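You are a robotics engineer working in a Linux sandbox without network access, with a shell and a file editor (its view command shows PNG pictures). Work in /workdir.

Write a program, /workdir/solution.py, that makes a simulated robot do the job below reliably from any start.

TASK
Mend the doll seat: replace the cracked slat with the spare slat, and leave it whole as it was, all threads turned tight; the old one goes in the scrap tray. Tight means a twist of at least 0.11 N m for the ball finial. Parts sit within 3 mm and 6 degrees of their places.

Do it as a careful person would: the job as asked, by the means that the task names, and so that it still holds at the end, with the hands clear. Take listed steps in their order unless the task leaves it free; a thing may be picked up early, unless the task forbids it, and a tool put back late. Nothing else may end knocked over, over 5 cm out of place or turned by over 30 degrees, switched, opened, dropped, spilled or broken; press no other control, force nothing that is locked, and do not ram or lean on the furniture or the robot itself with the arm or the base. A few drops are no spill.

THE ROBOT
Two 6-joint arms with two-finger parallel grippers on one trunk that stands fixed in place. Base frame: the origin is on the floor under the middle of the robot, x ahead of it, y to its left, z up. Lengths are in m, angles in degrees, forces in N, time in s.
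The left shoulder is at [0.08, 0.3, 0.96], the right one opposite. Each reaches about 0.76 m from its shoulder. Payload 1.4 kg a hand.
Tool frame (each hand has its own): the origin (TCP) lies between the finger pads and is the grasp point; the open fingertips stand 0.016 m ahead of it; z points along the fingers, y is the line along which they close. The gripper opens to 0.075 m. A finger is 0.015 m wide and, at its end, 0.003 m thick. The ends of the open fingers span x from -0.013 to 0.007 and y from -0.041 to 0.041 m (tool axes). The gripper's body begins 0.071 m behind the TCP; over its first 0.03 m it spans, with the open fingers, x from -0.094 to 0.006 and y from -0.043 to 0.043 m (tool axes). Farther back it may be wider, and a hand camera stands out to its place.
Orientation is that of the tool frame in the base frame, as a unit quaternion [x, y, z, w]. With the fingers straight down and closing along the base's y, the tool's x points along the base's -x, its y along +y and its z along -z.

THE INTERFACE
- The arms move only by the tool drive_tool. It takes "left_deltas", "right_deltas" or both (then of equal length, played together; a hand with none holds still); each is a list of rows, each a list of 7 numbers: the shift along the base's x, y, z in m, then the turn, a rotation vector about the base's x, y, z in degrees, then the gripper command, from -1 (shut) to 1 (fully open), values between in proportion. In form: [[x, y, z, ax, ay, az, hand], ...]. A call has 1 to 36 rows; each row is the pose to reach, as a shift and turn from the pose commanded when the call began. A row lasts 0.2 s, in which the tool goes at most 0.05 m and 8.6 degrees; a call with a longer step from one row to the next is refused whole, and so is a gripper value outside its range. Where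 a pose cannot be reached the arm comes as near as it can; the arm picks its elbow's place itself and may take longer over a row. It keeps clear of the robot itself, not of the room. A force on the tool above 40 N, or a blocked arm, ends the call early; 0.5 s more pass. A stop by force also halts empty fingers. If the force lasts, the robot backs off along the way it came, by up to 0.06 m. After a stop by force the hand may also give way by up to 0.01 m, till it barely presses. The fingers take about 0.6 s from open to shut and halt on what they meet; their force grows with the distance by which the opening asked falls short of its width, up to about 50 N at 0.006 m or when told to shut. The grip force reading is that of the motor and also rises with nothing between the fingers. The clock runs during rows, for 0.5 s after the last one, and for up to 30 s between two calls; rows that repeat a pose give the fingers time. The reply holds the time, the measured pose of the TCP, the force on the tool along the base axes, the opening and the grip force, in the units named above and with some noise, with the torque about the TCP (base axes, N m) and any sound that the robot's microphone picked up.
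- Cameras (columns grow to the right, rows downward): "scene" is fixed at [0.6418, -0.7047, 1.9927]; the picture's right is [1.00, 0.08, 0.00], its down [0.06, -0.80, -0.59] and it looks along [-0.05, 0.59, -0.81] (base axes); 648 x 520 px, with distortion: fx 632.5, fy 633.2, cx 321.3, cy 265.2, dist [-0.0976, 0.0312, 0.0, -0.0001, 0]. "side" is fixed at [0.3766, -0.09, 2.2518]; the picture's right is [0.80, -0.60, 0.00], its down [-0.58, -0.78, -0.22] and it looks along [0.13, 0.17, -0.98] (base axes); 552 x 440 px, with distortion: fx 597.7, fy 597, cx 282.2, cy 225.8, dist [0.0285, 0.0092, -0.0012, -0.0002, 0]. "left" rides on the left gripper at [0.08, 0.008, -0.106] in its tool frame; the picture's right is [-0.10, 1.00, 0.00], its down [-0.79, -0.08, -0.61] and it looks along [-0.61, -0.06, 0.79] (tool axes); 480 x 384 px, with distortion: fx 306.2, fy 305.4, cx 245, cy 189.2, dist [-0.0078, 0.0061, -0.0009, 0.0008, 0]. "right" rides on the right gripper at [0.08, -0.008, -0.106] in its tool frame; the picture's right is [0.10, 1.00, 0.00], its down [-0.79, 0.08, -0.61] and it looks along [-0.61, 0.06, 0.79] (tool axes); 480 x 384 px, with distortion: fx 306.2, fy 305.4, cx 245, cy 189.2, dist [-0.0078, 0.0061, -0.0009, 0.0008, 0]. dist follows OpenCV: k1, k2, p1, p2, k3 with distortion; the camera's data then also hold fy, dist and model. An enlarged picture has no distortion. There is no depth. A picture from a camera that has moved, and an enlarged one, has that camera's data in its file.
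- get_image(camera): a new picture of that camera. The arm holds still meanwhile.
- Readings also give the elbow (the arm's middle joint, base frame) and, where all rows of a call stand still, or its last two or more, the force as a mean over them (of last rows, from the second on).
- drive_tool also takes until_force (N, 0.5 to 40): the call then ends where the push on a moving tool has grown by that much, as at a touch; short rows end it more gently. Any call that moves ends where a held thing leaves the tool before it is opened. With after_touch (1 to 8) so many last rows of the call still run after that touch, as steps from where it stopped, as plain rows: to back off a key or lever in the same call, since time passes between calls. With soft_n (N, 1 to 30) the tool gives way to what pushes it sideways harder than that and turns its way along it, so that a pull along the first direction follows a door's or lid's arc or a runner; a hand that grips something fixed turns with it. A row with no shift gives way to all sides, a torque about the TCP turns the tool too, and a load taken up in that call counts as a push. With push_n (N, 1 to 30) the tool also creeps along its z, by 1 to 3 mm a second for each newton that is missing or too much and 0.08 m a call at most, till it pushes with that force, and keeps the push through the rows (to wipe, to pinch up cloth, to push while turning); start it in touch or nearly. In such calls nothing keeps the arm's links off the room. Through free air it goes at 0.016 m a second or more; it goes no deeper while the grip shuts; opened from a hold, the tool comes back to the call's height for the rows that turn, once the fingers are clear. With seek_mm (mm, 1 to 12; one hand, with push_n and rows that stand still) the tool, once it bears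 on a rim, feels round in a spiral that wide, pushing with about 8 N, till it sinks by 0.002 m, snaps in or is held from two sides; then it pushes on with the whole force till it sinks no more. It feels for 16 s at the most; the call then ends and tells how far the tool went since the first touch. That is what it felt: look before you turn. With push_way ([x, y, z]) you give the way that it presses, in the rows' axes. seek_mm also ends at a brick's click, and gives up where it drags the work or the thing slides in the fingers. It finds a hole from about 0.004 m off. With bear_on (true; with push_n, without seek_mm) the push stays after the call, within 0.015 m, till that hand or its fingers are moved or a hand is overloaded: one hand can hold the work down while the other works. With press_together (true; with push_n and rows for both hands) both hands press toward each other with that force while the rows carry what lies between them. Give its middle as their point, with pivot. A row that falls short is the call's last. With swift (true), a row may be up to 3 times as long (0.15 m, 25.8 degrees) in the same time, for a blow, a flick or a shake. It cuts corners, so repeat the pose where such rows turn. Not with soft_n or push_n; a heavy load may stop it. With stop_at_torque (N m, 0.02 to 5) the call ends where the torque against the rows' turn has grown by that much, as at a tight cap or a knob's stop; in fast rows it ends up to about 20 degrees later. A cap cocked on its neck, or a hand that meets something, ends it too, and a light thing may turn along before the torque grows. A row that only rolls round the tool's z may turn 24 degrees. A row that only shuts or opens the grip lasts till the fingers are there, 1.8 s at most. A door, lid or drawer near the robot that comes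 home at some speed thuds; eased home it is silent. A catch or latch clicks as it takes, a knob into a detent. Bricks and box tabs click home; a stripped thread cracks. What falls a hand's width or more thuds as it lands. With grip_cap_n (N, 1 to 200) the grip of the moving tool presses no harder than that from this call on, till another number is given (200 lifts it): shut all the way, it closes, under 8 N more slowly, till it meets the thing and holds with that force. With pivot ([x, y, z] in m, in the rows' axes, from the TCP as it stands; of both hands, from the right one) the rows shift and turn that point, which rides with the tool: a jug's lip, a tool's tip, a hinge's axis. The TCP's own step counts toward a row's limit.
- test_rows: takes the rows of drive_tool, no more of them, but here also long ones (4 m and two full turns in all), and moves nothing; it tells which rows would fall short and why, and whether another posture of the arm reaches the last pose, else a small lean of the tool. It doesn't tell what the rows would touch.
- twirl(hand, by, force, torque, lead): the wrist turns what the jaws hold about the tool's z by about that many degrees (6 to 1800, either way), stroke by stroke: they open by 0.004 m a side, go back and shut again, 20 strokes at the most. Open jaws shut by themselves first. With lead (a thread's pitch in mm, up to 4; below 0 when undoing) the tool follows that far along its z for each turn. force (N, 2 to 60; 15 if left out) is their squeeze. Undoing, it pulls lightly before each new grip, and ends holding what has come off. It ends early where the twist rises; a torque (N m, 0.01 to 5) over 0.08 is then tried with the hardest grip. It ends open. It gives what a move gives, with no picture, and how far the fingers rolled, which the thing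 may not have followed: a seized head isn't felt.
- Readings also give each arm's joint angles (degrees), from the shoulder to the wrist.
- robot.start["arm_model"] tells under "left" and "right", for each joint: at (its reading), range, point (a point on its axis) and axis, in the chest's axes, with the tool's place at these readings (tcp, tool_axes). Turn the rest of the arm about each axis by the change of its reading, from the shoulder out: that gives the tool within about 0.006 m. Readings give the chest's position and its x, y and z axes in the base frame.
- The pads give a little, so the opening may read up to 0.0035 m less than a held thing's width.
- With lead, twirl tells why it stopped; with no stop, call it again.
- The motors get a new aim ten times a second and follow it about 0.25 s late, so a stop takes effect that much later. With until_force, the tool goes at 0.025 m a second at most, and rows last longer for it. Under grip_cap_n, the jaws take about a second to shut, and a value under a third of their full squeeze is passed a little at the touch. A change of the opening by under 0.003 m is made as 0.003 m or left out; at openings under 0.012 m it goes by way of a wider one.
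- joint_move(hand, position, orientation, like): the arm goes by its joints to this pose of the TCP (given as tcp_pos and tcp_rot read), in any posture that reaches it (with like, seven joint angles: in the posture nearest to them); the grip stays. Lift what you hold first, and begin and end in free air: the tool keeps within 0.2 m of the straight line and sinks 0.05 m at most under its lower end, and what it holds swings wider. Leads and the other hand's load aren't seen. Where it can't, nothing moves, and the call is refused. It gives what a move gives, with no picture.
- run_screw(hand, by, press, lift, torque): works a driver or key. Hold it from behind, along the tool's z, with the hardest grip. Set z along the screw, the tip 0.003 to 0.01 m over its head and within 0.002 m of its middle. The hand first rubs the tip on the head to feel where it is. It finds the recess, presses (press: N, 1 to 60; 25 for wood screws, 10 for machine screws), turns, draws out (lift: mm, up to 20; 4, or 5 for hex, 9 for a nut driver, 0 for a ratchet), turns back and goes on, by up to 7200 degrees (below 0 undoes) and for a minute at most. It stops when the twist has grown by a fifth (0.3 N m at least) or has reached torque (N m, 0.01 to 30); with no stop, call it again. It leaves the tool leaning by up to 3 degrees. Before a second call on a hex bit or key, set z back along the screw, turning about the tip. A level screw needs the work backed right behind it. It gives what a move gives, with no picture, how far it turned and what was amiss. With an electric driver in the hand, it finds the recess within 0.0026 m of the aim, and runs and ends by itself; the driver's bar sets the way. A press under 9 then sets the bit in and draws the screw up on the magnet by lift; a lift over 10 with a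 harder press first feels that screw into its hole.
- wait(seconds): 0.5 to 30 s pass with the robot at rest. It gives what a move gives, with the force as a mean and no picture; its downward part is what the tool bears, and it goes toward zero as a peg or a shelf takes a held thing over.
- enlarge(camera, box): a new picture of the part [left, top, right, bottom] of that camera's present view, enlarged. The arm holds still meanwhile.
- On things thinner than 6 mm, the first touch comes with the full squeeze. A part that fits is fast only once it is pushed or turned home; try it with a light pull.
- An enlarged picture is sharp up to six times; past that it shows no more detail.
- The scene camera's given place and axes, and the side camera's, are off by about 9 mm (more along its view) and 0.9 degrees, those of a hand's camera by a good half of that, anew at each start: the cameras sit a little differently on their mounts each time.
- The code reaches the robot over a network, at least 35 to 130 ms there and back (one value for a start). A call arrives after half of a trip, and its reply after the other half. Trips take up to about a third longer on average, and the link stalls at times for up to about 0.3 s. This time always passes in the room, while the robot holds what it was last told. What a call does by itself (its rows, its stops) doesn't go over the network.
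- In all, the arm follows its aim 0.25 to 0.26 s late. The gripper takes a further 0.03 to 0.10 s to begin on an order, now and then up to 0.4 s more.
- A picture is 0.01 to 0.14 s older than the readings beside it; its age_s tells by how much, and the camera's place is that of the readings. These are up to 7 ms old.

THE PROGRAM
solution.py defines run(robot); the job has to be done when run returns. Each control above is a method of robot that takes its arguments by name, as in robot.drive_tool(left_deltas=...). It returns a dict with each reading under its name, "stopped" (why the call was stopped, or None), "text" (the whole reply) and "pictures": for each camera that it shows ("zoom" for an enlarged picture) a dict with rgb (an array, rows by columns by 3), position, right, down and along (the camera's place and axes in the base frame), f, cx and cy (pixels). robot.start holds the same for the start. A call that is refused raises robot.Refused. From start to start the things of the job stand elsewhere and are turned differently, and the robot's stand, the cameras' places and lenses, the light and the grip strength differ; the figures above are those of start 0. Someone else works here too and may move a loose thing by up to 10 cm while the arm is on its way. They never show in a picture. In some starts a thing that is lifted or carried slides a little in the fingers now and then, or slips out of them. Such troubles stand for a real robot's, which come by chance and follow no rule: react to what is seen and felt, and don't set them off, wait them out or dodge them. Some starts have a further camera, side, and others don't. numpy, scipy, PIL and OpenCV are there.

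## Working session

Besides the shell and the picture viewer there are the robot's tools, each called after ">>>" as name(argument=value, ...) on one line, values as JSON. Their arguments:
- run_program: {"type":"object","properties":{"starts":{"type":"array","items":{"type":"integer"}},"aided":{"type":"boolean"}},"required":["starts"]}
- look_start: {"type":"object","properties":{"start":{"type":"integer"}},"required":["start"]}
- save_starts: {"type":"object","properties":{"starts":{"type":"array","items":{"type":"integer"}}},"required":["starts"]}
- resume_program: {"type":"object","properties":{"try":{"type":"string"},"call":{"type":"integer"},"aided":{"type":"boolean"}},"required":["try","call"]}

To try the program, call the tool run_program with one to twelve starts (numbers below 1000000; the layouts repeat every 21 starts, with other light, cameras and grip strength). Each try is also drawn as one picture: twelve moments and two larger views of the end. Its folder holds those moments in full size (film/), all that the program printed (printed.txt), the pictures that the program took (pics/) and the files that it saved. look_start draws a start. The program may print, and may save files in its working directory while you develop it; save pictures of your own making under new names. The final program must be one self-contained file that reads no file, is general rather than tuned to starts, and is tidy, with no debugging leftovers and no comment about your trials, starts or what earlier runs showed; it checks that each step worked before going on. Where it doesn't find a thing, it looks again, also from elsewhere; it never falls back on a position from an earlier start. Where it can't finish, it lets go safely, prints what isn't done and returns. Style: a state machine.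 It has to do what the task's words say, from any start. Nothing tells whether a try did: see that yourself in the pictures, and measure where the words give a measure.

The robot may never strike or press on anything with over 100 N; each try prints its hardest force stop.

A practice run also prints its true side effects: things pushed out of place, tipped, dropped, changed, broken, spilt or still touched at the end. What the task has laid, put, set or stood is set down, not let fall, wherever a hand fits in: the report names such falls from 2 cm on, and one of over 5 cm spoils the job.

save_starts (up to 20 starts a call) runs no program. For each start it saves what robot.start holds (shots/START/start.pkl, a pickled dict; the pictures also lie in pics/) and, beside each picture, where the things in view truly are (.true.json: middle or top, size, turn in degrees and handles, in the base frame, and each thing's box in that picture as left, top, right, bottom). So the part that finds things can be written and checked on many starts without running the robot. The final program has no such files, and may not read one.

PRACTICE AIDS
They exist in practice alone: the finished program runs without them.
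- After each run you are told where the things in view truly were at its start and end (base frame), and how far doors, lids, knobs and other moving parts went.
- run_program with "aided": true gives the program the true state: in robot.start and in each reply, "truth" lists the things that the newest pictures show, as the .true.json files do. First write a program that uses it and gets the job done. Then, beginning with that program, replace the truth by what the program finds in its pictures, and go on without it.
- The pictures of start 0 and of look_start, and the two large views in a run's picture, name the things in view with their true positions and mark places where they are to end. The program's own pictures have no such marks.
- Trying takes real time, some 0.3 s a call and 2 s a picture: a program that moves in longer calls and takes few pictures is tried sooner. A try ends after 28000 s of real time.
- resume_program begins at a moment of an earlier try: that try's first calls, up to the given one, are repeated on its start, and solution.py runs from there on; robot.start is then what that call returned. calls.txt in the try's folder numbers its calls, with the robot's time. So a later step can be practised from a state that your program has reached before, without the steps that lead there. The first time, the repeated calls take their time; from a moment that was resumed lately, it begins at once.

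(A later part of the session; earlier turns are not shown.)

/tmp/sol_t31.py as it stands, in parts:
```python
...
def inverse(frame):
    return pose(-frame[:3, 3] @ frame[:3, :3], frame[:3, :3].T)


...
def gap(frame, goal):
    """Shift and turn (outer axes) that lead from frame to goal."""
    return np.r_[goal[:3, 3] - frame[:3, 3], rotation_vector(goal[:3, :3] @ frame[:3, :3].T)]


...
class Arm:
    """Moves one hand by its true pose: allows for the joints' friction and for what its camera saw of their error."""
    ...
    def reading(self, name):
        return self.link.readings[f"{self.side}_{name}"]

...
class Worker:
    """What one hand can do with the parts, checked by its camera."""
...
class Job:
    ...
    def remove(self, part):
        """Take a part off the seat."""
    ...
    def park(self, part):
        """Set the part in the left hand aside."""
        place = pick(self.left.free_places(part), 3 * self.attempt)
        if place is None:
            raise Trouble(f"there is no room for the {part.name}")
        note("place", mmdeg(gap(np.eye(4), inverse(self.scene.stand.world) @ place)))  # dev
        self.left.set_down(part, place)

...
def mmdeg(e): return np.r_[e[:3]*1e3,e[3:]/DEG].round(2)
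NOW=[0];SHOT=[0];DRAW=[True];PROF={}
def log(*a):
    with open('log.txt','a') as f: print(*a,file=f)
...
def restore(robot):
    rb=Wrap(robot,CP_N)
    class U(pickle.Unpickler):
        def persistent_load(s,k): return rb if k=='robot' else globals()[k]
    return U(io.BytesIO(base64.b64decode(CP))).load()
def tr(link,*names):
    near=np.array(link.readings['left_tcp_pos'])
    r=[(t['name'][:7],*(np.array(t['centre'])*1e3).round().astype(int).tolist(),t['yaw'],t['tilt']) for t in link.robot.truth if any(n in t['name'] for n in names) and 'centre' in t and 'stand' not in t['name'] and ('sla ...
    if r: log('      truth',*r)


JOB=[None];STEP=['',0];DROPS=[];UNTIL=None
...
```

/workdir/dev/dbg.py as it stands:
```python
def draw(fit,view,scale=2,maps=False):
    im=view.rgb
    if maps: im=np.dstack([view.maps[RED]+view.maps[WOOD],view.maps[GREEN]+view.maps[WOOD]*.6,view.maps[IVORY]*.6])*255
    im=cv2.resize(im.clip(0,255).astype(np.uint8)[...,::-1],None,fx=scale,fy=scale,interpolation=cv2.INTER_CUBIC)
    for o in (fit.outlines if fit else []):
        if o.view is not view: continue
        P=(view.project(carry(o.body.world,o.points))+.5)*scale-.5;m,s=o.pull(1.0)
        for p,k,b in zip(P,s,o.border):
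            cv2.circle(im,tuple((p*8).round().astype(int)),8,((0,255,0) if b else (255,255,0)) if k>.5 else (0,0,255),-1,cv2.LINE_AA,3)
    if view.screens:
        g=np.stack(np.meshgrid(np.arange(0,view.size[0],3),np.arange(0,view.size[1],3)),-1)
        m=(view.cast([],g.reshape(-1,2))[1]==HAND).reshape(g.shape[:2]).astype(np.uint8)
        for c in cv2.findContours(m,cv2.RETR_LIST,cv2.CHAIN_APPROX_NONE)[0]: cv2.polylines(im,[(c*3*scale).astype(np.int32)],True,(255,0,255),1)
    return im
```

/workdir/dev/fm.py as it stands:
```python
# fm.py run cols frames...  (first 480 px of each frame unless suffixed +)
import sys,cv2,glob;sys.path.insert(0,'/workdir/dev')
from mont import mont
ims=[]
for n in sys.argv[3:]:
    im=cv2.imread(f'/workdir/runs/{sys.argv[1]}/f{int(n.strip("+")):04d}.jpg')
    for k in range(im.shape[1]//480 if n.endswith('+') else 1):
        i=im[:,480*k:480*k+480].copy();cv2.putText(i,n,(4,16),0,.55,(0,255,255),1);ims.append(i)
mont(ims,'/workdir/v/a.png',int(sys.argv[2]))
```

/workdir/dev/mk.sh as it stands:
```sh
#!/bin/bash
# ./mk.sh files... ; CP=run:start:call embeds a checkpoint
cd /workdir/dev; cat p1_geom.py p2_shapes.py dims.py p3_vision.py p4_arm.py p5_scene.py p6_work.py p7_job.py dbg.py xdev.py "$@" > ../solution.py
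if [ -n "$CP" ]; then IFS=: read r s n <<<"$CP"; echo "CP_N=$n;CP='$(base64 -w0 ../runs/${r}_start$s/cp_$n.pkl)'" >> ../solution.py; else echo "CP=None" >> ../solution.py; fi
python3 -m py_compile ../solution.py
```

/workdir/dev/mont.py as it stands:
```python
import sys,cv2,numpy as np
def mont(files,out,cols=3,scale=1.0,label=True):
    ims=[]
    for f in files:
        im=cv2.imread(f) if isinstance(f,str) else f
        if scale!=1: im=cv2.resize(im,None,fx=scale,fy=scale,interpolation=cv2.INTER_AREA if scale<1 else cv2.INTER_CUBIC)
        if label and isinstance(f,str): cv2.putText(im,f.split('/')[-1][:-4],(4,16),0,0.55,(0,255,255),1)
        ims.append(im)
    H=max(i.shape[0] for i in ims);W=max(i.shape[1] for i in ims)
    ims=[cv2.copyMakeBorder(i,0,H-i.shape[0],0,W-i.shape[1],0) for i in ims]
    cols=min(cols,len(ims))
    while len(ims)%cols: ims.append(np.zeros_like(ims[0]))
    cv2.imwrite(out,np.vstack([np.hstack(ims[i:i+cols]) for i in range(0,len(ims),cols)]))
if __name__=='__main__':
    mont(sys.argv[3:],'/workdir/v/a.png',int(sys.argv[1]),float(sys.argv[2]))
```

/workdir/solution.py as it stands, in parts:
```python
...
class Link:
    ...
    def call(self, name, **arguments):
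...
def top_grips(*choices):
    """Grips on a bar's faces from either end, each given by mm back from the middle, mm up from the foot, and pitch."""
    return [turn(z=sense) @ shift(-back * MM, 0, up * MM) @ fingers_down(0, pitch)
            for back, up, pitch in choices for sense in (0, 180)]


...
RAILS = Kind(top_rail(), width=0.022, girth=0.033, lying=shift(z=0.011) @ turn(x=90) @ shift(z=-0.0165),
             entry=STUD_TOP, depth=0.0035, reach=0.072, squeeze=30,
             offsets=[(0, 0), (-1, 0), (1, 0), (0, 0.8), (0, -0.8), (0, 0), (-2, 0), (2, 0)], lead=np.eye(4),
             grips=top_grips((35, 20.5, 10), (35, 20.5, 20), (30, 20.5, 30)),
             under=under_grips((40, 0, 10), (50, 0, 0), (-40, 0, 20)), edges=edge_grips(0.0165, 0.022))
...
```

```bash
cd /workdir/runs; for s in 6 8; do echo "=== $s"; n=$(grep -n TROUBLE 038_start$s/log.txt | head -1 | cut -d: -f1); sed -n "$((n-9)),$((n+12))p" 038_start$s/log.txt | cut -c1-175 | grep -v REPLY; done; echo; grep -E "^## cp|TROUBLE|fetch by| place | down " 038_start6/log.txt | tail -26 | cut -c1-110
```

```text
=== 6
      look#409 [-1.3 -0.8 -0.8  5.9  0.2 -0. ] seat [480. 251.] 2 seat:95/95 tray:94/107 toprai:61/62
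      look#411 [-1.3 -0.8 -0.8  5.9  0.1 -0. ] seat [480. 251.] 2 seat:73/74 tray:96/113 toprai:87/87
754 out 28.3 [-1.88  1.   31.23  0.24  0.35  0.  ]
      truth ('doll se', 486, 188, 815, 2.0, 0) ('top rai', 483, 248, 932, 2.0, 1)
## cp 411 park top rail t=754.0
754 place [ 40. 245.  -0.   0.   0.   0.]
TROUBLE 758.6 park Trouble('the left arm was stopped: stopped in row 7 (left hand): the held thing left the tool; the commanded pose is now the measured one') ['park', 'set_do
## cp 415 recover  t=758.6
## cp 424 search top rail t=773.0
## cp 477 shots t=860.5
      truth ('top rai', 446, 374, 736, -15.0, 94)
860 find top rail 44 113 8 [480. 252. 861.] 3 4
860 find top rail 286 295 9 [450. 399. 737.] 94 -14
## cp 477 remove top slat t=860.5
      look#481 [-1.2 -0.6 -0.7  5.5  0.1 -0.4] seat [484. 255.] 2 seat:125/128 tray:94/112 topsla:18/18 toprai:34/34
      look#483 [-1.2 -0.6 -0.6  5.6  0.  -0.4] seat [484. 255.] 2 seat:201/204 tray:96/105 topsla:18/18 toprai:61/61
895 align [ 2.05  0.08 -4.09  0.1  -0.51 -0.16]
      look#485 [-1.2 -0.6 -0.6  5.5  0.  -0.3] seat [483. 255.] 2 seat:218/224 tray:94/105 topsla:5/5 toprai:72/73
897 align [-0.4   0.3  -1.75  0.03  0.05  0.37]
=== 8
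691 align [ 0.23  0.01 -1.04 -0.84  0.36  0.02]
      look#348 [-0.9 -1.1  0.9 -1.9 -0.3 -1.1] seat [382. 105.] -6 seat:79/84 tray:72/76 toprai:53/53
      look#350 [-0.8 -1.1  0.8 -1.9 -0.  -1.1] seat [382. 105.] -6 seat:72/72 tray:66/70 toprai:77/78
696 out 29.8 [-1.33  0.51 29.96  0.76  3.94 -0.05]
      truth ('doll se', 373, 45, 815, -8.0, 0) ('top rai', 381, 104, 931, -8.0, 5)
## cp 350 park top rail t=696.0
696 place [ 40. 245.   0.   0.   0.   0.]
TROUBLE 700.0 park Trouble('the left arm was stopped: stopped in row 6 (left hand): the held thing left the tool; the commanded pose is now the measured one') ['park', 'set_do
## cp 354 recover  t=700.0
## cp 363 search top rail t=715.1
## cp 416 shots t=801.0
      truth
801 find top rail 77 154 8 [381. 109. 864.] 2 -6
801 find top rail 303 424 9 [348.  37. 796.] 105 21
## cp 416 remove top slat t=801.0
      look#420 [-1.1 -0.9  0.8 -1.8  0.2 -1.1] seat [381. 104.] -5 seat:121/123 tray:88/93 topsla:34/34 toprai:29/39
      look#422 [-1.1 -1.   0.9 -1.9  0.1 -1.2] seat [379. 105.] -6 seat:186/188 tray:69/72 topsla:11/11 toprai:45/53
836 align [-0.37 -0.64 -2.67 -0.34 -0.55  0.24]
      look#424 [-1.1 -0.9  0.8 -1.8  0.  -1.3] seat [380. 106.] -6 seat:208/216 tray:64/70 topsla:4/4 toprai:42/56
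838 align [ 0.18 -0.34  1.88  0.11 -0.39 -0.59]

## cp 820 recover  t=1269.3
## cp 825 park spare slat t=1277.8
1278 place [ 40. 160.  -0.   0.   0.   0.]
1305 down [ 1.87  1.47  0.05 -0.61  0.44  0.02]
## cp 851 fetch spare slat t=1308.4
1308 fetch by left [-22.   0.  29.   0. -15.   0.]
## cp 880 fit spare slat t=1339.1
## cp 936 fetch middle slat t=1392.7
1393 fetch by left [-22.   0.  29.   0. -15.   0.]
## cp 960 fit middle slat t=1421.6
## cp 1033 fetch top slat t=1487.4
1487 fetch by left [-22.   0.  29.   0. -15.   0.]
## cp 1053 fit top slat t=1511.6
## cp 1108 fetch top rail t=1565.8
1566 fetch by left [ -8.25   7.79  16.5  -87.75 -23.51  23.51]
## cp 1145 park top rail t=1604.5
TROUBLE 1604.5 park Trouble('there is no room for the top rail') ['park']
## cp 1145 recover  t=1604.5
## cp 1150 park top rail t=1613.9
TROUBLE 1613.9 park Trouble('there is no room for the top rail') ['park']
## cp 1150 recover  t=1613.9
## cp 1155 park top rail t=1623.0
TROUBLE 1623.0 park Trouble('there is no room for the top rail') ['park']
## cp 1155 recover  t=1623.0
TROUBLE 1638.8 park Trouble('there is no room for the top rail') ['park']
## cp 1192 end t=1689.2
```

```bash
cd /workdir/runs; for d in $(ls -d 0[23]*_start* ); do [ -f $d/log.txt ] && awk -v d=$d '/^## cp/{st=$4" "$5" "$6} /TROUBLE/&&/left the tool|slipped/{print d, st, $2, substr($0,index($0,"row"),8)}' $d/log.txt; done; echo; for d in $(ls -d 03[3-8]*_start*); do echo -n "$d:$(grep -cE '^## cp [0-9]+ park top rail' $d/log.txt)/$(grep -cE '^## cp [0-9]+ remove top slat' $d/log.txt) "; done; echo; grep -h -A1 " out " 03[78]_start*/log.txt | grep -B1 "top rai" | grep -v "^--" | paste - - | cut -c1-150 | head -30
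```

```text
037_start17 remove top rail 783.6 row 7 (l
038_start11 remove left finial 847.0 row 20 (
038_start6 park top rail 758.6 row 7 (l
038_start8 park top rail 700.0 row 6 (l

033_start8:0/0 034_start8:0/0 035_start0:1/1 035_start11:0/0 035_start14:1/1 035_start17:1/0 035_start2:0/0 035_start3:0/0 035_start5:1/1 035_start8:1/1 036_start0:0/0 036_start3:0/0 036_start8:0/0 037_start0:1/1 037_start11:4/0 037_start14:4/0 037_start17:4/0 037_start2:0/0 037_start4:1/1 037_start5:4/0 037_start8:4/0 038_start0:1/1 038_start1:0/0 038_start11:0/0 038_start14:1/1 038_start17:1/1 038_start18:1/1 038_start2:1/1 038_start3:0/0 038_start5:1/1 038_start6:4/1 038_start8:1/1 038_start9:0/0 
783 out 29.7 [-1.95  1.86 30.03  0.48  0.57 -0.34]	      truth ('doll se', 522, 248, 815, 40.0, 0) ('top rai', 483, 293, 931, 40.0, 1)
717 out 29.2 [-0.62 -1.34 29.65 -0.17  0.5   0.02]	      truth ('doll se', 430, 139, 815, -60.0, 0) ('top rai', 479, 170, 931, -60.0, 1)
737 out 38.1 [-1.37  1.17 38.38  0.66 -0.36  0.08]	      truth ('doll se', 424, 109, 815, -83.0, 0) ('top rai', 482, 118, 940, -83.0, 1)
914 out 26.2 [-1.74  0.96 27.64 -0.35  0.03  0.42]	      truth ('doll se', 444, 305, 815, -71.0, 0) ('top rai', 500, 326, 930, -71.0, 1)
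728 out 27.7 [-2.59 -0.17 28.3   0.36  0.31 -0.17]	      truth ('doll se', 462, 105, 815, 10.0, 0) ('top rai', 451, 162, 930, 9.0, 1)
679 out 30.2 [-4.13 -0.71 30.82  0.75  0.22  0.21]	      truth ('doll se', 386, 89, 815, -15.0, 0) ('top rai', 400, 147, 932, -15.0, 1)
687 out 32.2 [-0.03 -1.05 32.48 -0.15 -0.31 -0.39]	      truth ('doll se', 370, 45, 815, -7.0, 0) ('top rai', 379, 102, 935, -8.0, 0)
891 out 37.0 [ 0.03  0.75 37.6  -0.11 -0.25  0.28]	      truth ('doll se', 573, 230, 815, 73.0, 0) ('top rai', 515, 247, 940, 73.0, 0)
746 out 34.2 [ 0.96 -0.03 34.74  0.33 -0.45 -0.32]	      truth ('doll se', 417, 95, 815, -78.0, 0) ('top rai', 475, 107, 937, -78.0, 0)
724 out 31.7 [ 1.05  0.91 31.85  0.24 -0.22  0.12]	      truth ('doll se', 440, 299, 815, -70.0, 0) ('top rai', 497, 319, 934, -70.0, 0)
658 out 33.5 [ 0.72 -0.96 33.56  0.34 -0.75 -0.32]	      truth ('doll se', 387, 87, 815, 21.0, 0) ('top rai', 367, 141, 936, 20.0, 0)
779 out 26.8 [-2.27 -0.03 27.49  0.41  0.35  0.25]	      truth ('doll se', 506, 201, 815, -12.0, 0) ('top rai', 516, 259, 929, -12.0, 1)
666 out 30.5 [-2.    0.6  31.56  0.13  0.12  0.03]	      truth ('doll se', 388, 89, 815, -16.0, 0) ('top rai', 403, 147, 933, -16.0, 1)
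754 out 28.3 [-1.88  1.   31.23  0.24  0.35  0.  ]	      truth ('doll se', 486, 188, 815, 2.0, 0) ('top rai', 483, 248, 932, 2.0, 1)
696 out 29.8 [-1.33  0.51 29.96  0.76  3.94 -0.05]	      truth ('doll se', 373, 45, 815, -8.0, 0) ('top rai', 381, 104, 931, -8.0, 5)
TROUBLE 1395.4 fetch Trouble('the top rail is out of reach') ['fetch']	TROUBLE 1410.6 fetch Trouble('the top rail is out of reach') ['fetch']
TROUBLE 1422.7 fetch Trouble('the top rail is out of reach') ['fetch']	TROUBLE 1434.9 fetch Trouble('the top rail is out of reach') ['fetch']
```

```bash
cd /workdir/dev; sed -n '349,354p' ../runs/038_start8/calls.txt; sed -n '410,415p' ../runs/038_start6/calls.txt; python3 fm.py 038_start8 3 346 348 350; cp ../v/a.png ../v/b.png; python3 fm.py 038_start6 3 407 409 411; python3 -c "
import cv2,numpy as np
a=cv2.imread('/workdir/v/a.png');b=cv2.imread('/workdir/v/b.png');w=min(a.shape[1],b.shape[1]);cv2.imwrite('/workdir/v/a.png',np.vstack([b[:,:w],a[:,:w]]))"
```

```text
349 696.0 s drive_tool
350 696.1 s get_image
351 696.7 s test_rows
352 696.9 s test_rows
353 699.2 s drive_tool
354 700.0 s joint_move
410 754.0 s drive_tool
411 754.1 s get_image
412 754.7 s test_rows
413 755.0 s test_rows
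414 757.8 s drive_tool
415 758.6 s joint_move
```

View /workdir/v/a.png

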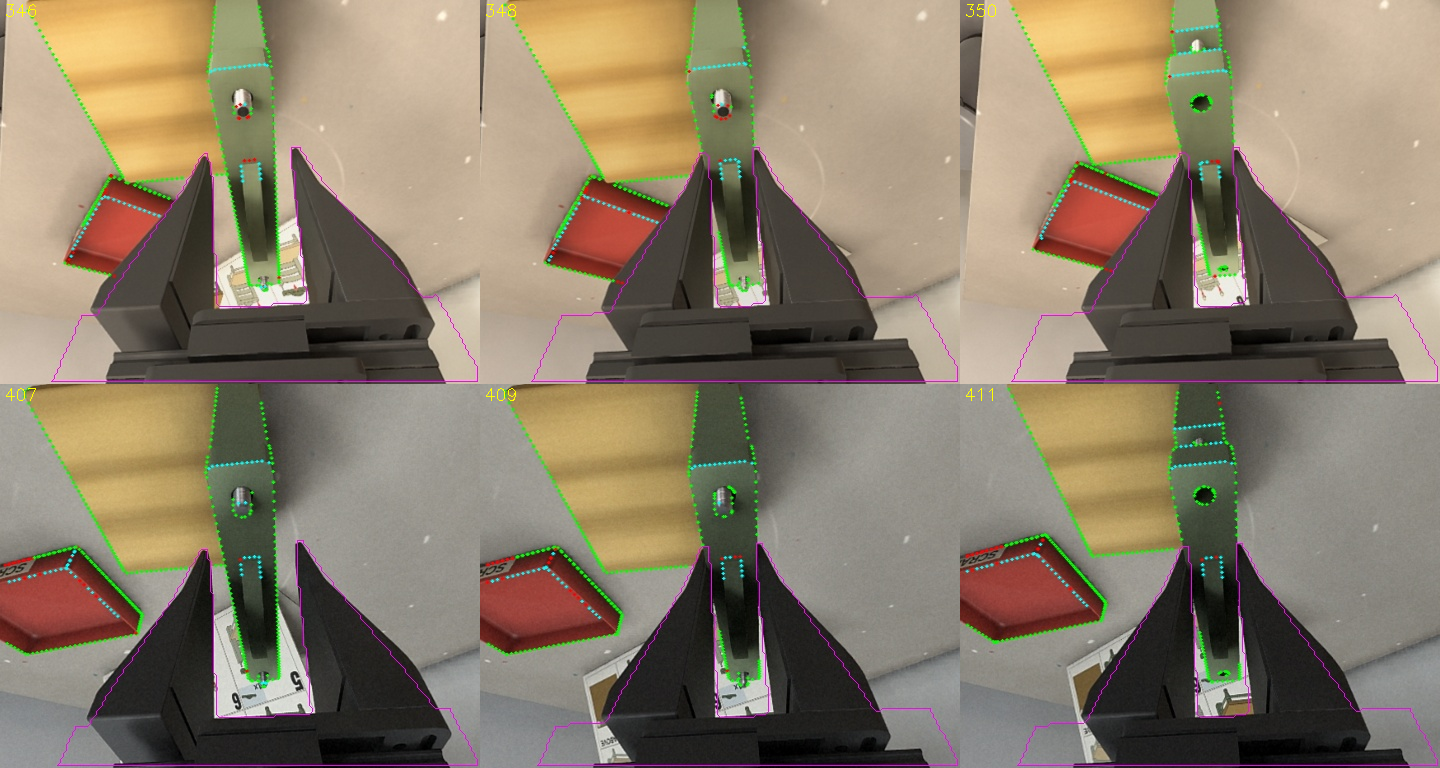

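```bash
cd /workdir/dev; grep -E "^## cp" ../runs/038_start8/log.txt | head -8; grep -E "^## cp" ../runs/038_start6/log.txt | sed -n 8,9p; cat > e27.py <<'E'
def run(robot):
    j=restore(robot);w=j.left;a=w.arm;sc=j.scene;r=sc.rail;JOB[0]=j
    old=Arm.send
    def send(s,aims,**o):
        x=old(s,aims,**o)
        if w.load: log('   send',NOW[0],len(aims),'op',s.opening,s.reading('grasp_force'),x)
        return x
    Arm.send=send
    om=Worker.measure
    def measure(s,p):
        b=p.local;om(s,p);log('   in hand',mmdeg(gap(np.eye(4),inverse(b)@p.local)))
    Worker.measure=measure
    try:
        j.remove(r);tr(j.link,'rail');j.park(r)
    except Trouble as e: log('TROUBLE',e);print(e)
    print(open('log.txt').read().count('TROUBLE'))
E
n=$(grep -E "^## cp [0-9]+ remove top rail" ../runs/038_start8/log.txt | head -1 | cut -d' ' -f3); echo $n; CP=038:8:$n ./mk.sh e27.py
```

```text
## cp 0 search slat stand t=0.0
## cp 34 shots t=52.9
## cp 34 find_crack  t=52.9
## cp 39 draw_near  t=90.5
## cp 39 remove right finial t=90.5
## cp 163 park right finial t=353.1
## cp 188 remove left finial t=382.0
## cp 300 park left finial t=638.1
## cp 365 park left finial t=699.5
## cp 385 remove top rail t=725.3
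325
```

>>> resume_program(try="038_start8", call=325, aided=true)

```text
start 8: the program ran to its end; ended at 702 s after 30 calls; force stops 0; side effects: none; picture: runs/039_start8/film.png
truly, at the start (base frame, m): doll seat frame middle [0.371, 0.044, 0.815], turned -8.0 degrees; spare slat middle [0.217, 0.318, 0.746], turned -47.0 degrees; back slat middle [0.379, 0.103, 0.835], turned -8.0 degrees; back slat middle [0.379, 0.103, 0.869], turned -8.0 degrees; top rail middle [0.379, 0.103, 0.903], turned -8.0 degrees; ball finial middle [0.308, 0.113, 0.916], turned -8.0 degrees; ball finial middle [0.451, 0.092, 0.916], turned -8.0 degrees; cracked slat middle [0.379, 0.103, 0.801], turned -8.0 degrees; scrap top [0.601, -0.12, 0.724], turned -50.0 degrees; slat stand middle [0.239, 0.339, 0.73], turned -47.0 degrees; scrap tray middle [0.601, -0.12, 0.737], turned -50.0 degrees
truly, at the end (base frame, m): doll seat frame middle [0.373, 0.046, 0.815], turned -8.0 degrees; spare slat middle [0.217, 0.318, 0.746], turned -47.0 degrees; back slat middle [0.381, 0.104, 0.835], turned -8.0 degrees; back slat middle [0.381, 0.104, 0.869], turned -8.0 degrees; top rail middle [0.355, 0.062, 0.795], turned 2.0 degrees; ball finial middle [0.371, 0.33, 0.744], turned 118.0 degrees; ball finial middle [0.323, 0.287, 0.744], turned 4.0 degrees; cracked slat middle [0.381, 0.104, 0.801], turned -8.0 degrees; scrap top [0.601, -0.12, 0.724], turned -50.0 degrees; slat stand middle [0.239, 0.339, 0.73], turned -47.0 degrees; scrap tray middle [0.601, -0.12, 0.737], turned -50.0 degrees
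the left arm was stopped: stopped in row 6 (left hand): the held thing left the tool; the commanded pose is now the measured one
1
```

```bash
cd /workdir/runs; tail -14 039_start8/log.txt | cut -c1-170; ls 039_start8 039_start8/film; grep -n "fit top rail" -A30 038_start5/log.txt | head -5
```

```text
      look#347 [-1.2 -1.   0.8 -1.8 -0.2 -1.2] seat [382. 104.] -6 seat:82/83 tray:49/55 toprai:98/99
692 align [ 0.3  -0.18 -0.48 -0.03 -0.48  0.01]
      look#349 [-1.2 -1.   0.8 -1.8 -0.1 -1.1] seat [382. 104.] -6 seat:83/83 tray:59/63 toprai:50/52
   send 697.3 9 op 0.0212 27.4 None
      look#351 [-1.2 -1.1  0.7 -1.9  0.  -1.1] seat [382. 104.] -6 seat:70/70 tray:65/66 toprai:79/80
697 out 27.1 [-1.43  0.29 27.92  0.43  3.33  0.32]
      truth ('doll se', 373, 45, 815, -8.0, 0) ('top rai', 381, 104, 929, -7.0, 4)
      truth ('top rai', 381, 104, 929, -7.0, 4)
697 place [ 40. 245.   0.   0.   0.   0.]
   REPLY 354 stopped stopped in row 6 (left hand): the held thing left the tool; the commanded pose is now the measured one
   REPLY 354 heard thud
   REPLY 354 stopped in row 6 (left hand) the held thing left the tool; the commanded pose is now the measured one
   send 701.8 21 op 0.0 0.0 stopped in row 6 (left hand): the held thing left the tool; the commanded pose is now the measured one
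TROUBLE the left arm was stopped: stopped in row 6 (left hand): the held thing left the tool; the commanded pose is now the measured one
039_start8:
calls.txt
f0329.jpg
f0331.jpg
f0333.jpg
f0340.jpg
f0347.jpg
f0349.jpg
f0351.jpg
film
film.png
log.txt
pics
printed.txt
solution.py

039_start8/film:
00_0s.png
01_27s.png
02_52s.png
03_106s.png
04_136s.png
05_176s.png
06_238s.png
07_301s.png
08_372s.png
09_466s.png
10_586s.png
11_702s.png
504:## cp 801 fit top rail t=1199.0
505-      look#804 [ 0.2 -0.1 -0.5  0.1 -1.2 -0.9] seat [410. 149.] -15 seat:75/75 tray:92/98 topsla:0/1 toprai:97/99
506-      look#806 [ 0.1 -0.2 -0.6  0.1 -1.2 -0.9] seat [410. 149.] -15 seat:67/67 tray:74/80 toprai:95/96
507-      look#809 [ 0.1 -0.2 -0.6  0.  -1.2 -0.9] seat [410. 149.] -15 seat:90/91 tray:71/81 toprai:370/403
508-1208 align [ 2.49  0.22 -4.32  0.68 -0.93 -0.03]
```

```bash
cd /workdir/dev; cat > e27.py <<'E'
def run(robot):
    j=restore(robot);w=j.left;a=w.arm;sc=j.scene;r=sc.rail;JOB[0]=j
    old=Arm.send
    def send(s,aims,**o):
        x=old(s,aims,**o)
        if w.load: log('   send',NOW[0],len(aims),'op',s.opening,s.reading('grasp_force'),x)
        return x
    Arm.send=send
    om=Worker.measure
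    def measure(s,p):
        b=p.local;om(s,p);log('   in hand',mmdeg(gap(np.eye(4),inverse(b)@p.local)));tr(j.link,'rail')
    Worker.measure=measure
    RAILS.grips=top_grips(*GR);RAILS.width=WD;RAILS.squeeze=SQ
    try:
        j.remove(r);tr(j.link,'rail')
        for _ in range(WATCH): j.link.call('wait',seconds=2);w.measure(r)
        j.park(r)
    except Trouble as e: log('TROUBLE',e);print(e)
E
CP=038:8:325 ./mk.sh e27.py; echo "GR=[(35,20.5,10)];WD=.022;SQ=30;WATCH=3" >> ../solution.py
```

```text
(no output)
```

>>> resume_program(try="038_start8", call=325, aided=true)

```text
start 8: the program ran to its end; ended at 713 s after 35 calls; force stops 0; side effects: none; picture: runs/040_start8/film.png
truly, at the start (base frame, m): doll seat frame middle [0.371, 0.044, 0.815], turned -8.0 degrees; spare slat middle [0.217, 0.318, 0.746], turned -47.0 degrees; back slat middle [0.379, 0.103, 0.835], turned -8.0 degrees; back slat middle [0.379, 0.103, 0.869], turned -8.0 degrees; top rail middle [0.379, 0.103, 0.903], turned -8.0 degrees; ball finial middle [0.308, 0.113, 0.916], turned -8.0 degrees; ball finial middle [0.451, 0.092, 0.916], turned -8.0 degrees; cracked slat middle [0.379, 0.103, 0.801], turned -8.0 degrees; scrap top [0.601, -0.12, 0.724], turned -50.0 degrees; slat stand middle [0.239, 0.339, 0.73], turned -47.0 degrees; scrap tray middle [0.601, -0.12, 0.737], turned -50.0 degrees
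truly, at the end (base frame, m): doll seat frame middle [0.373, 0.045, 0.815], turned -8.0 degrees; spare slat middle [0.217, 0.318, 0.746], turned -47.0 degrees; back slat middle [0.381, 0.104, 0.835], turned -8.0 degrees; back slat middle [0.381, 0.104, 0.869], turned -8.0 degrees; top rail middle [0.364, 0.277, 0.738], turned -45.0 degrees; ball finial middle [0.422, 0.388, 0.735], turned 173.0 degrees; ball finial middle [0.323, 0.287, 0.744], turned 4.0 degrees; cracked slat middle [0.381, 0.104, 0.801], turned -8.0 degrees; scrap top [0.601, -0.12, 0.724], turned -50.0 degrees; slat stand middle [0.239, 0.339, 0.73], turned -47.0 degrees; scrap tray middle [0.601, -0.12, 0.737], turned -50.0 degrees
the left arm was stopped: stopped in row 13 (left hand): the held thing left the tool; the commanded pose is now the measured one
```

```bash
cd /workdir/runs; grep -v "look#" 040_start8/log.txt | tail -18 | cut -c1-150
```

```text
679 align [-0.6  -0.93 -0.22 -0.07 -0.2   0.  ]
685 align [ 0.17  0.15 -0.5   0.23 -0.73  0.09]
   send 690.7 9 op 0.0212 27.9 None
691 out 31.9 [-0.73  0.39 32.27  0.3  -0.27 -0.03]
      truth ('doll se', 373, 45, 815, -8.0, 0) ('top rai', 380, 104, 934, -8.0, 0)
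      truth ('top rai', 380, 104, 934, -8.0, 0)
   in hand [-0.39 -0.06  0.46 -0.22  0.24  0.01]
      truth ('top rai', 381, 104, 935, -8.0, 0)
   in hand [-0.01  0.   -0.   -0.01  0.    0.02]
      truth ('top rai', 381, 104, 936, -8.0, 0)
   in hand [ 0.04 -0.01 -0.09 -0.03 -0.02  0.  ]
      truth ('top rai', 382, 103, 937, -8.0, 0)
705 place [ 40. 245.   0.   0.   0.   0.]
   REPLY 359 stopped stopped in row 13 (left hand): the held thing left the tool; the commanded pose is now the measured one
   REPLY 359 heard thud
   REPLY 359 stopped in row 13 (left hand) the held thing left the tool; the commanded pose is now the measured one
   send 712.6 21 op 0.0 0.1 stopped in row 13 (left hand): the held thing left the tool; the commanded pose is now the measured one
TROUBLE the left arm was stopped: stopped in row 13 (left hand): the held thing left the tool; the commanded pose is now the measured one
```

```bash
cd /workdir/dev; CP=038:8:325 ./mk.sh e27.py; echo "GR=[(0,31,10)];WD=.008;SQ=40;WATCH=1" >> ../solution.py
```

```text
(no output)
```

>>> resume_program(try="038_start8", call=325, aided=true)

```text
start 8: the program ran to its end; ended at 681 s after 9 calls; force stops 0; side effects: dc crest is still touched; picture: runs/041_start8/film.png
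truly, at the start (base frame, m): doll seat frame middle [0.371, 0.044, 0.815], turned -8.0 degrees; spare slat middle [0.217, 0.318, 0.746], turned -47.0 degrees; back slat middle [0.379, 0.103, 0.835], turned -8.0 degrees; back slat middle [0.379, 0.103, 0.869], turned -8.0 degrees; top rail middle [0.379, 0.103, 0.903], turned -8.0 degrees; ball finial middle [0.308, 0.113, 0.916], turned -8.0 degrees; ball finial middle [0.451, 0.092, 0.916], turned -8.0 degrees; cracked slat middle [0.379, 0.103, 0.801], turned -8.0 degrees; scrap top [0.601, -0.12, 0.724], turned -50.0 degrees; slat stand middle [0.239, 0.339, 0.73], turned -47.0 degrees; scrap tray middle [0.601, -0.12, 0.737], turned -50.0 degrees
truly, at the end (base frame, m): doll seat frame middle [0.373, 0.045, 0.815], turned -8.0 degrees; spare slat middle [0.217, 0.318, 0.746], turned -47.0 degrees; back slat middle [0.381, 0.104, 0.835], turned -8.0 degrees; back slat middle [0.381, 0.104, 0.869], turned -8.0 degrees; top rail middle [0.381, 0.104, 0.903], turned -7.0 degrees; ball finial middle [0.323, 0.287, 0.744], turned 4.0 degrees; cracked slat middle [0.381, 0.104, 0.801], turned -8.0 degrees; scrap top [0.601, -0.12, 0.724], turned -50.0 degrees; slat stand middle [0.239, 0.339, 0.73], turned -47.0 degrees; scrap tray middle [0.601, -0.12, 0.737], turned -50.0 degrees
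the top rail is not between the fingers
```

```bash
cd /workdir/runs; grep -v "look#" 041_start8/log.txt | tail -24 | cut -c1-150
```

```text
677 align [-0.55 -1.63 -4.72  0.26 -0.23 -0.17]
679 align [-0.22 -0.17 -0.77  0.07  0.05  0.07]
TROUBLE the top rail is not between the fingers
```

```bash
cd /workdir/dev; sed -i 's/^    Worker.measure=measure/    Worker.measure=measure\n    Worker.clasp=lambda s,p,g,f: log("clasp",s.arm.close(f),s.arm.reading("grasp_force"))/' e27.py; CP=038:8:325 ./mk.sh e27.py; echo "GR=[(0,32,10)];WD=.008;SQ=40;WATCH=1" >> ../solution.py
```

```text
(no output)
```

>>> resume_program(try="038_start8", call=325, aided=true)

```text
start 8: the program ran to its end; ended at 690 s after 19 calls; force stops 0; side effects: dc crest is still touched; picture: runs/042_start8/film.png
truly, at the start (base frame, m): doll seat frame middle [0.371, 0.044, 0.815], turned -8.0 degrees; spare slat middle [0.217, 0.318, 0.746], turned -47.0 degrees; back slat middle [0.379, 0.103, 0.835], turned -8.0 degrees; back slat middle [0.379, 0.103, 0.869], turned -8.0 degrees; top rail middle [0.379, 0.103, 0.903], turned -8.0 degrees; ball finial middle [0.308, 0.113, 0.916], turned -8.0 degrees; ball finial middle [0.451, 0.092, 0.916], turned -8.0 degrees; cracked slat middle [0.379, 0.103, 0.801], turned -8.0 degrees; scrap top [0.601, -0.12, 0.724], turned -50.0 degrees; slat stand middle [0.239, 0.339, 0.73], turned -47.0 degrees; scrap tray middle [0.601, -0.12, 0.737], turned -50.0 degrees
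truly, at the end (base frame, m): doll seat frame middle [0.373, 0.045, 0.815], turned -8.0 degrees; spare slat middle [0.217, 0.318, 0.746], turned -47.0 degrees; back slat middle [0.381, 0.104, 0.835], turned -8.0 degrees; back slat middle [0.381, 0.104, 0.869], turned -8.0 degrees; top rail middle [0.38, 0.104, 0.904], turned -7.0 degrees; ball finial middle [0.323, 0.287, 0.744], turned 4.0 degrees; cracked slat middle [0.381, 0.104, 0.801], turned -8.0 degrees; scrap top [0.601, -0.12, 0.724], turned -50.0 degrees; slat stand middle [0.239, 0.339, 0.73], turned -47.0 degrees; scrap tray middle [0.601, -0.12, 0.737], turned -50.0 degrees
the left arm was stopped: stopped in row 4 (left hand): the held thing left the tool; the commanded pose is now the measured one
```

```bash
cd /workdir/runs; grep -v "look#" 042_start8/log.txt | tail -28 | cut -c1-150; ls 042_start8 | grep f0 | tr '\n' ' '
```

```text
677 align [-0.17 -0.16 -4.13 -0.11 -0.37  0.41]
679 align [-0.35 -1.01  0.72 -0.16 -0.03 -0.22]
686 align [ 0.29  0.11  0.61  0.17 -0.08  0.  ]
clasp 0.0209 37.6
   REPLY 343 stopped stopped in row 4 (left hand): the held thing left the tool; the commanded pose is now the measured one
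   REPLY 343 stopped in row 4 (left hand) the held thing left the tool; the commanded pose is now the measured one
   send 690.0 9 op 0.0068 50.5 stopped in row 4 (left hand): the held thing left the tool; the commanded pose is now the measured one
TROUBLE the left arm was stopped: stopped in row 4 (left hand): the held thing left the tool; the commanded pose is now the measured one
f0329.jpg f0331.jpg f0333.jpg f0340.jpg f0342.jpg 
```

```bash
cd /workdir/dev; ls; wc -l p*.py dims.py dbg.py xdev.py e26.py; cat mk.sh; cat e26.py
```

```text
base.py
col.npy
dbg.py
dimfit.py
dims.py
ds.py
e1.py
e10.py
e11.py
e12.py
e2.py
e20.py
e21.py
e22.py
e23.py
e24.py
e25.py
e26.py
e27.py
e28.py
e29.py
e3.py
e30.py
e4.py
e5.py
e6.py
e7.py
e8.py
e9.py
ed.py
fake.py
fm.py
kin.py
mk.sh
mont.py
mounts.pkl
old5
old_p3.py
old_p4.py
old_p6.py
ortho.py
p1_geom.py
p2_shapes.py
p3_vision.py
p4_arm.py
p5_scene.py
p6_work.py
p7_job.py
plot.py
reach.py
ref.pkl
t1.py
t10.py
t11.py
t12.py
t13.py
t14.py
t15.py
t16.py
t17.py
t18.py
t19.py
t2.py
t20.py
t21.py
t22.py
t23.py
t24.py
t25.py
t26.py
t27.py
t28.py
t3.py
t30.py
t31.py
t32.py
t33.py
t34.py
t35.py
t36.py
t37.py
t38.py
t39.py
t4.py
t40.py
t41.py
t5.py
t6.py
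t7.py
t8.py
t9.py
tips.py
vt.py
x1.py
x2.py
xarm.py
xdev.py
xlib.py
    94 p1_geom.py
    75 p2_shapes.py
   350 p3_vision.py
   386 p4_arm.py
   423 p5_scene.py
   635 p6_work.py
   301 p7_job.py
    15 plot.py
    59 dims.py
    14 dbg.py
    89 xdev.py
     1 e26.py
  2442 total
#!/bin/bash
# ./mk.sh files... ; CP=run:start:call embeds a checkpoint
cd /workdir/dev; cat p1_geom.py p2_shapes.py dims.py p3_vision.py p4_arm.py p5_scene.py p6_work.py p7_job.py dbg.py xdev.py "$@" > ../solution.py
if [ -n "$CP" ]; then IFS=: read r s n <<<"$CP"; echo "CP_N=$n;CP='$(base64 -w0 ../runs/${r}_start$s/cp_$n.pkl)'" >> ../solution.py; else echo "CP=None" >> ../solution.py; fi
python3 -m py_compile ../solution.py
def run(robot): drive(robot)
```

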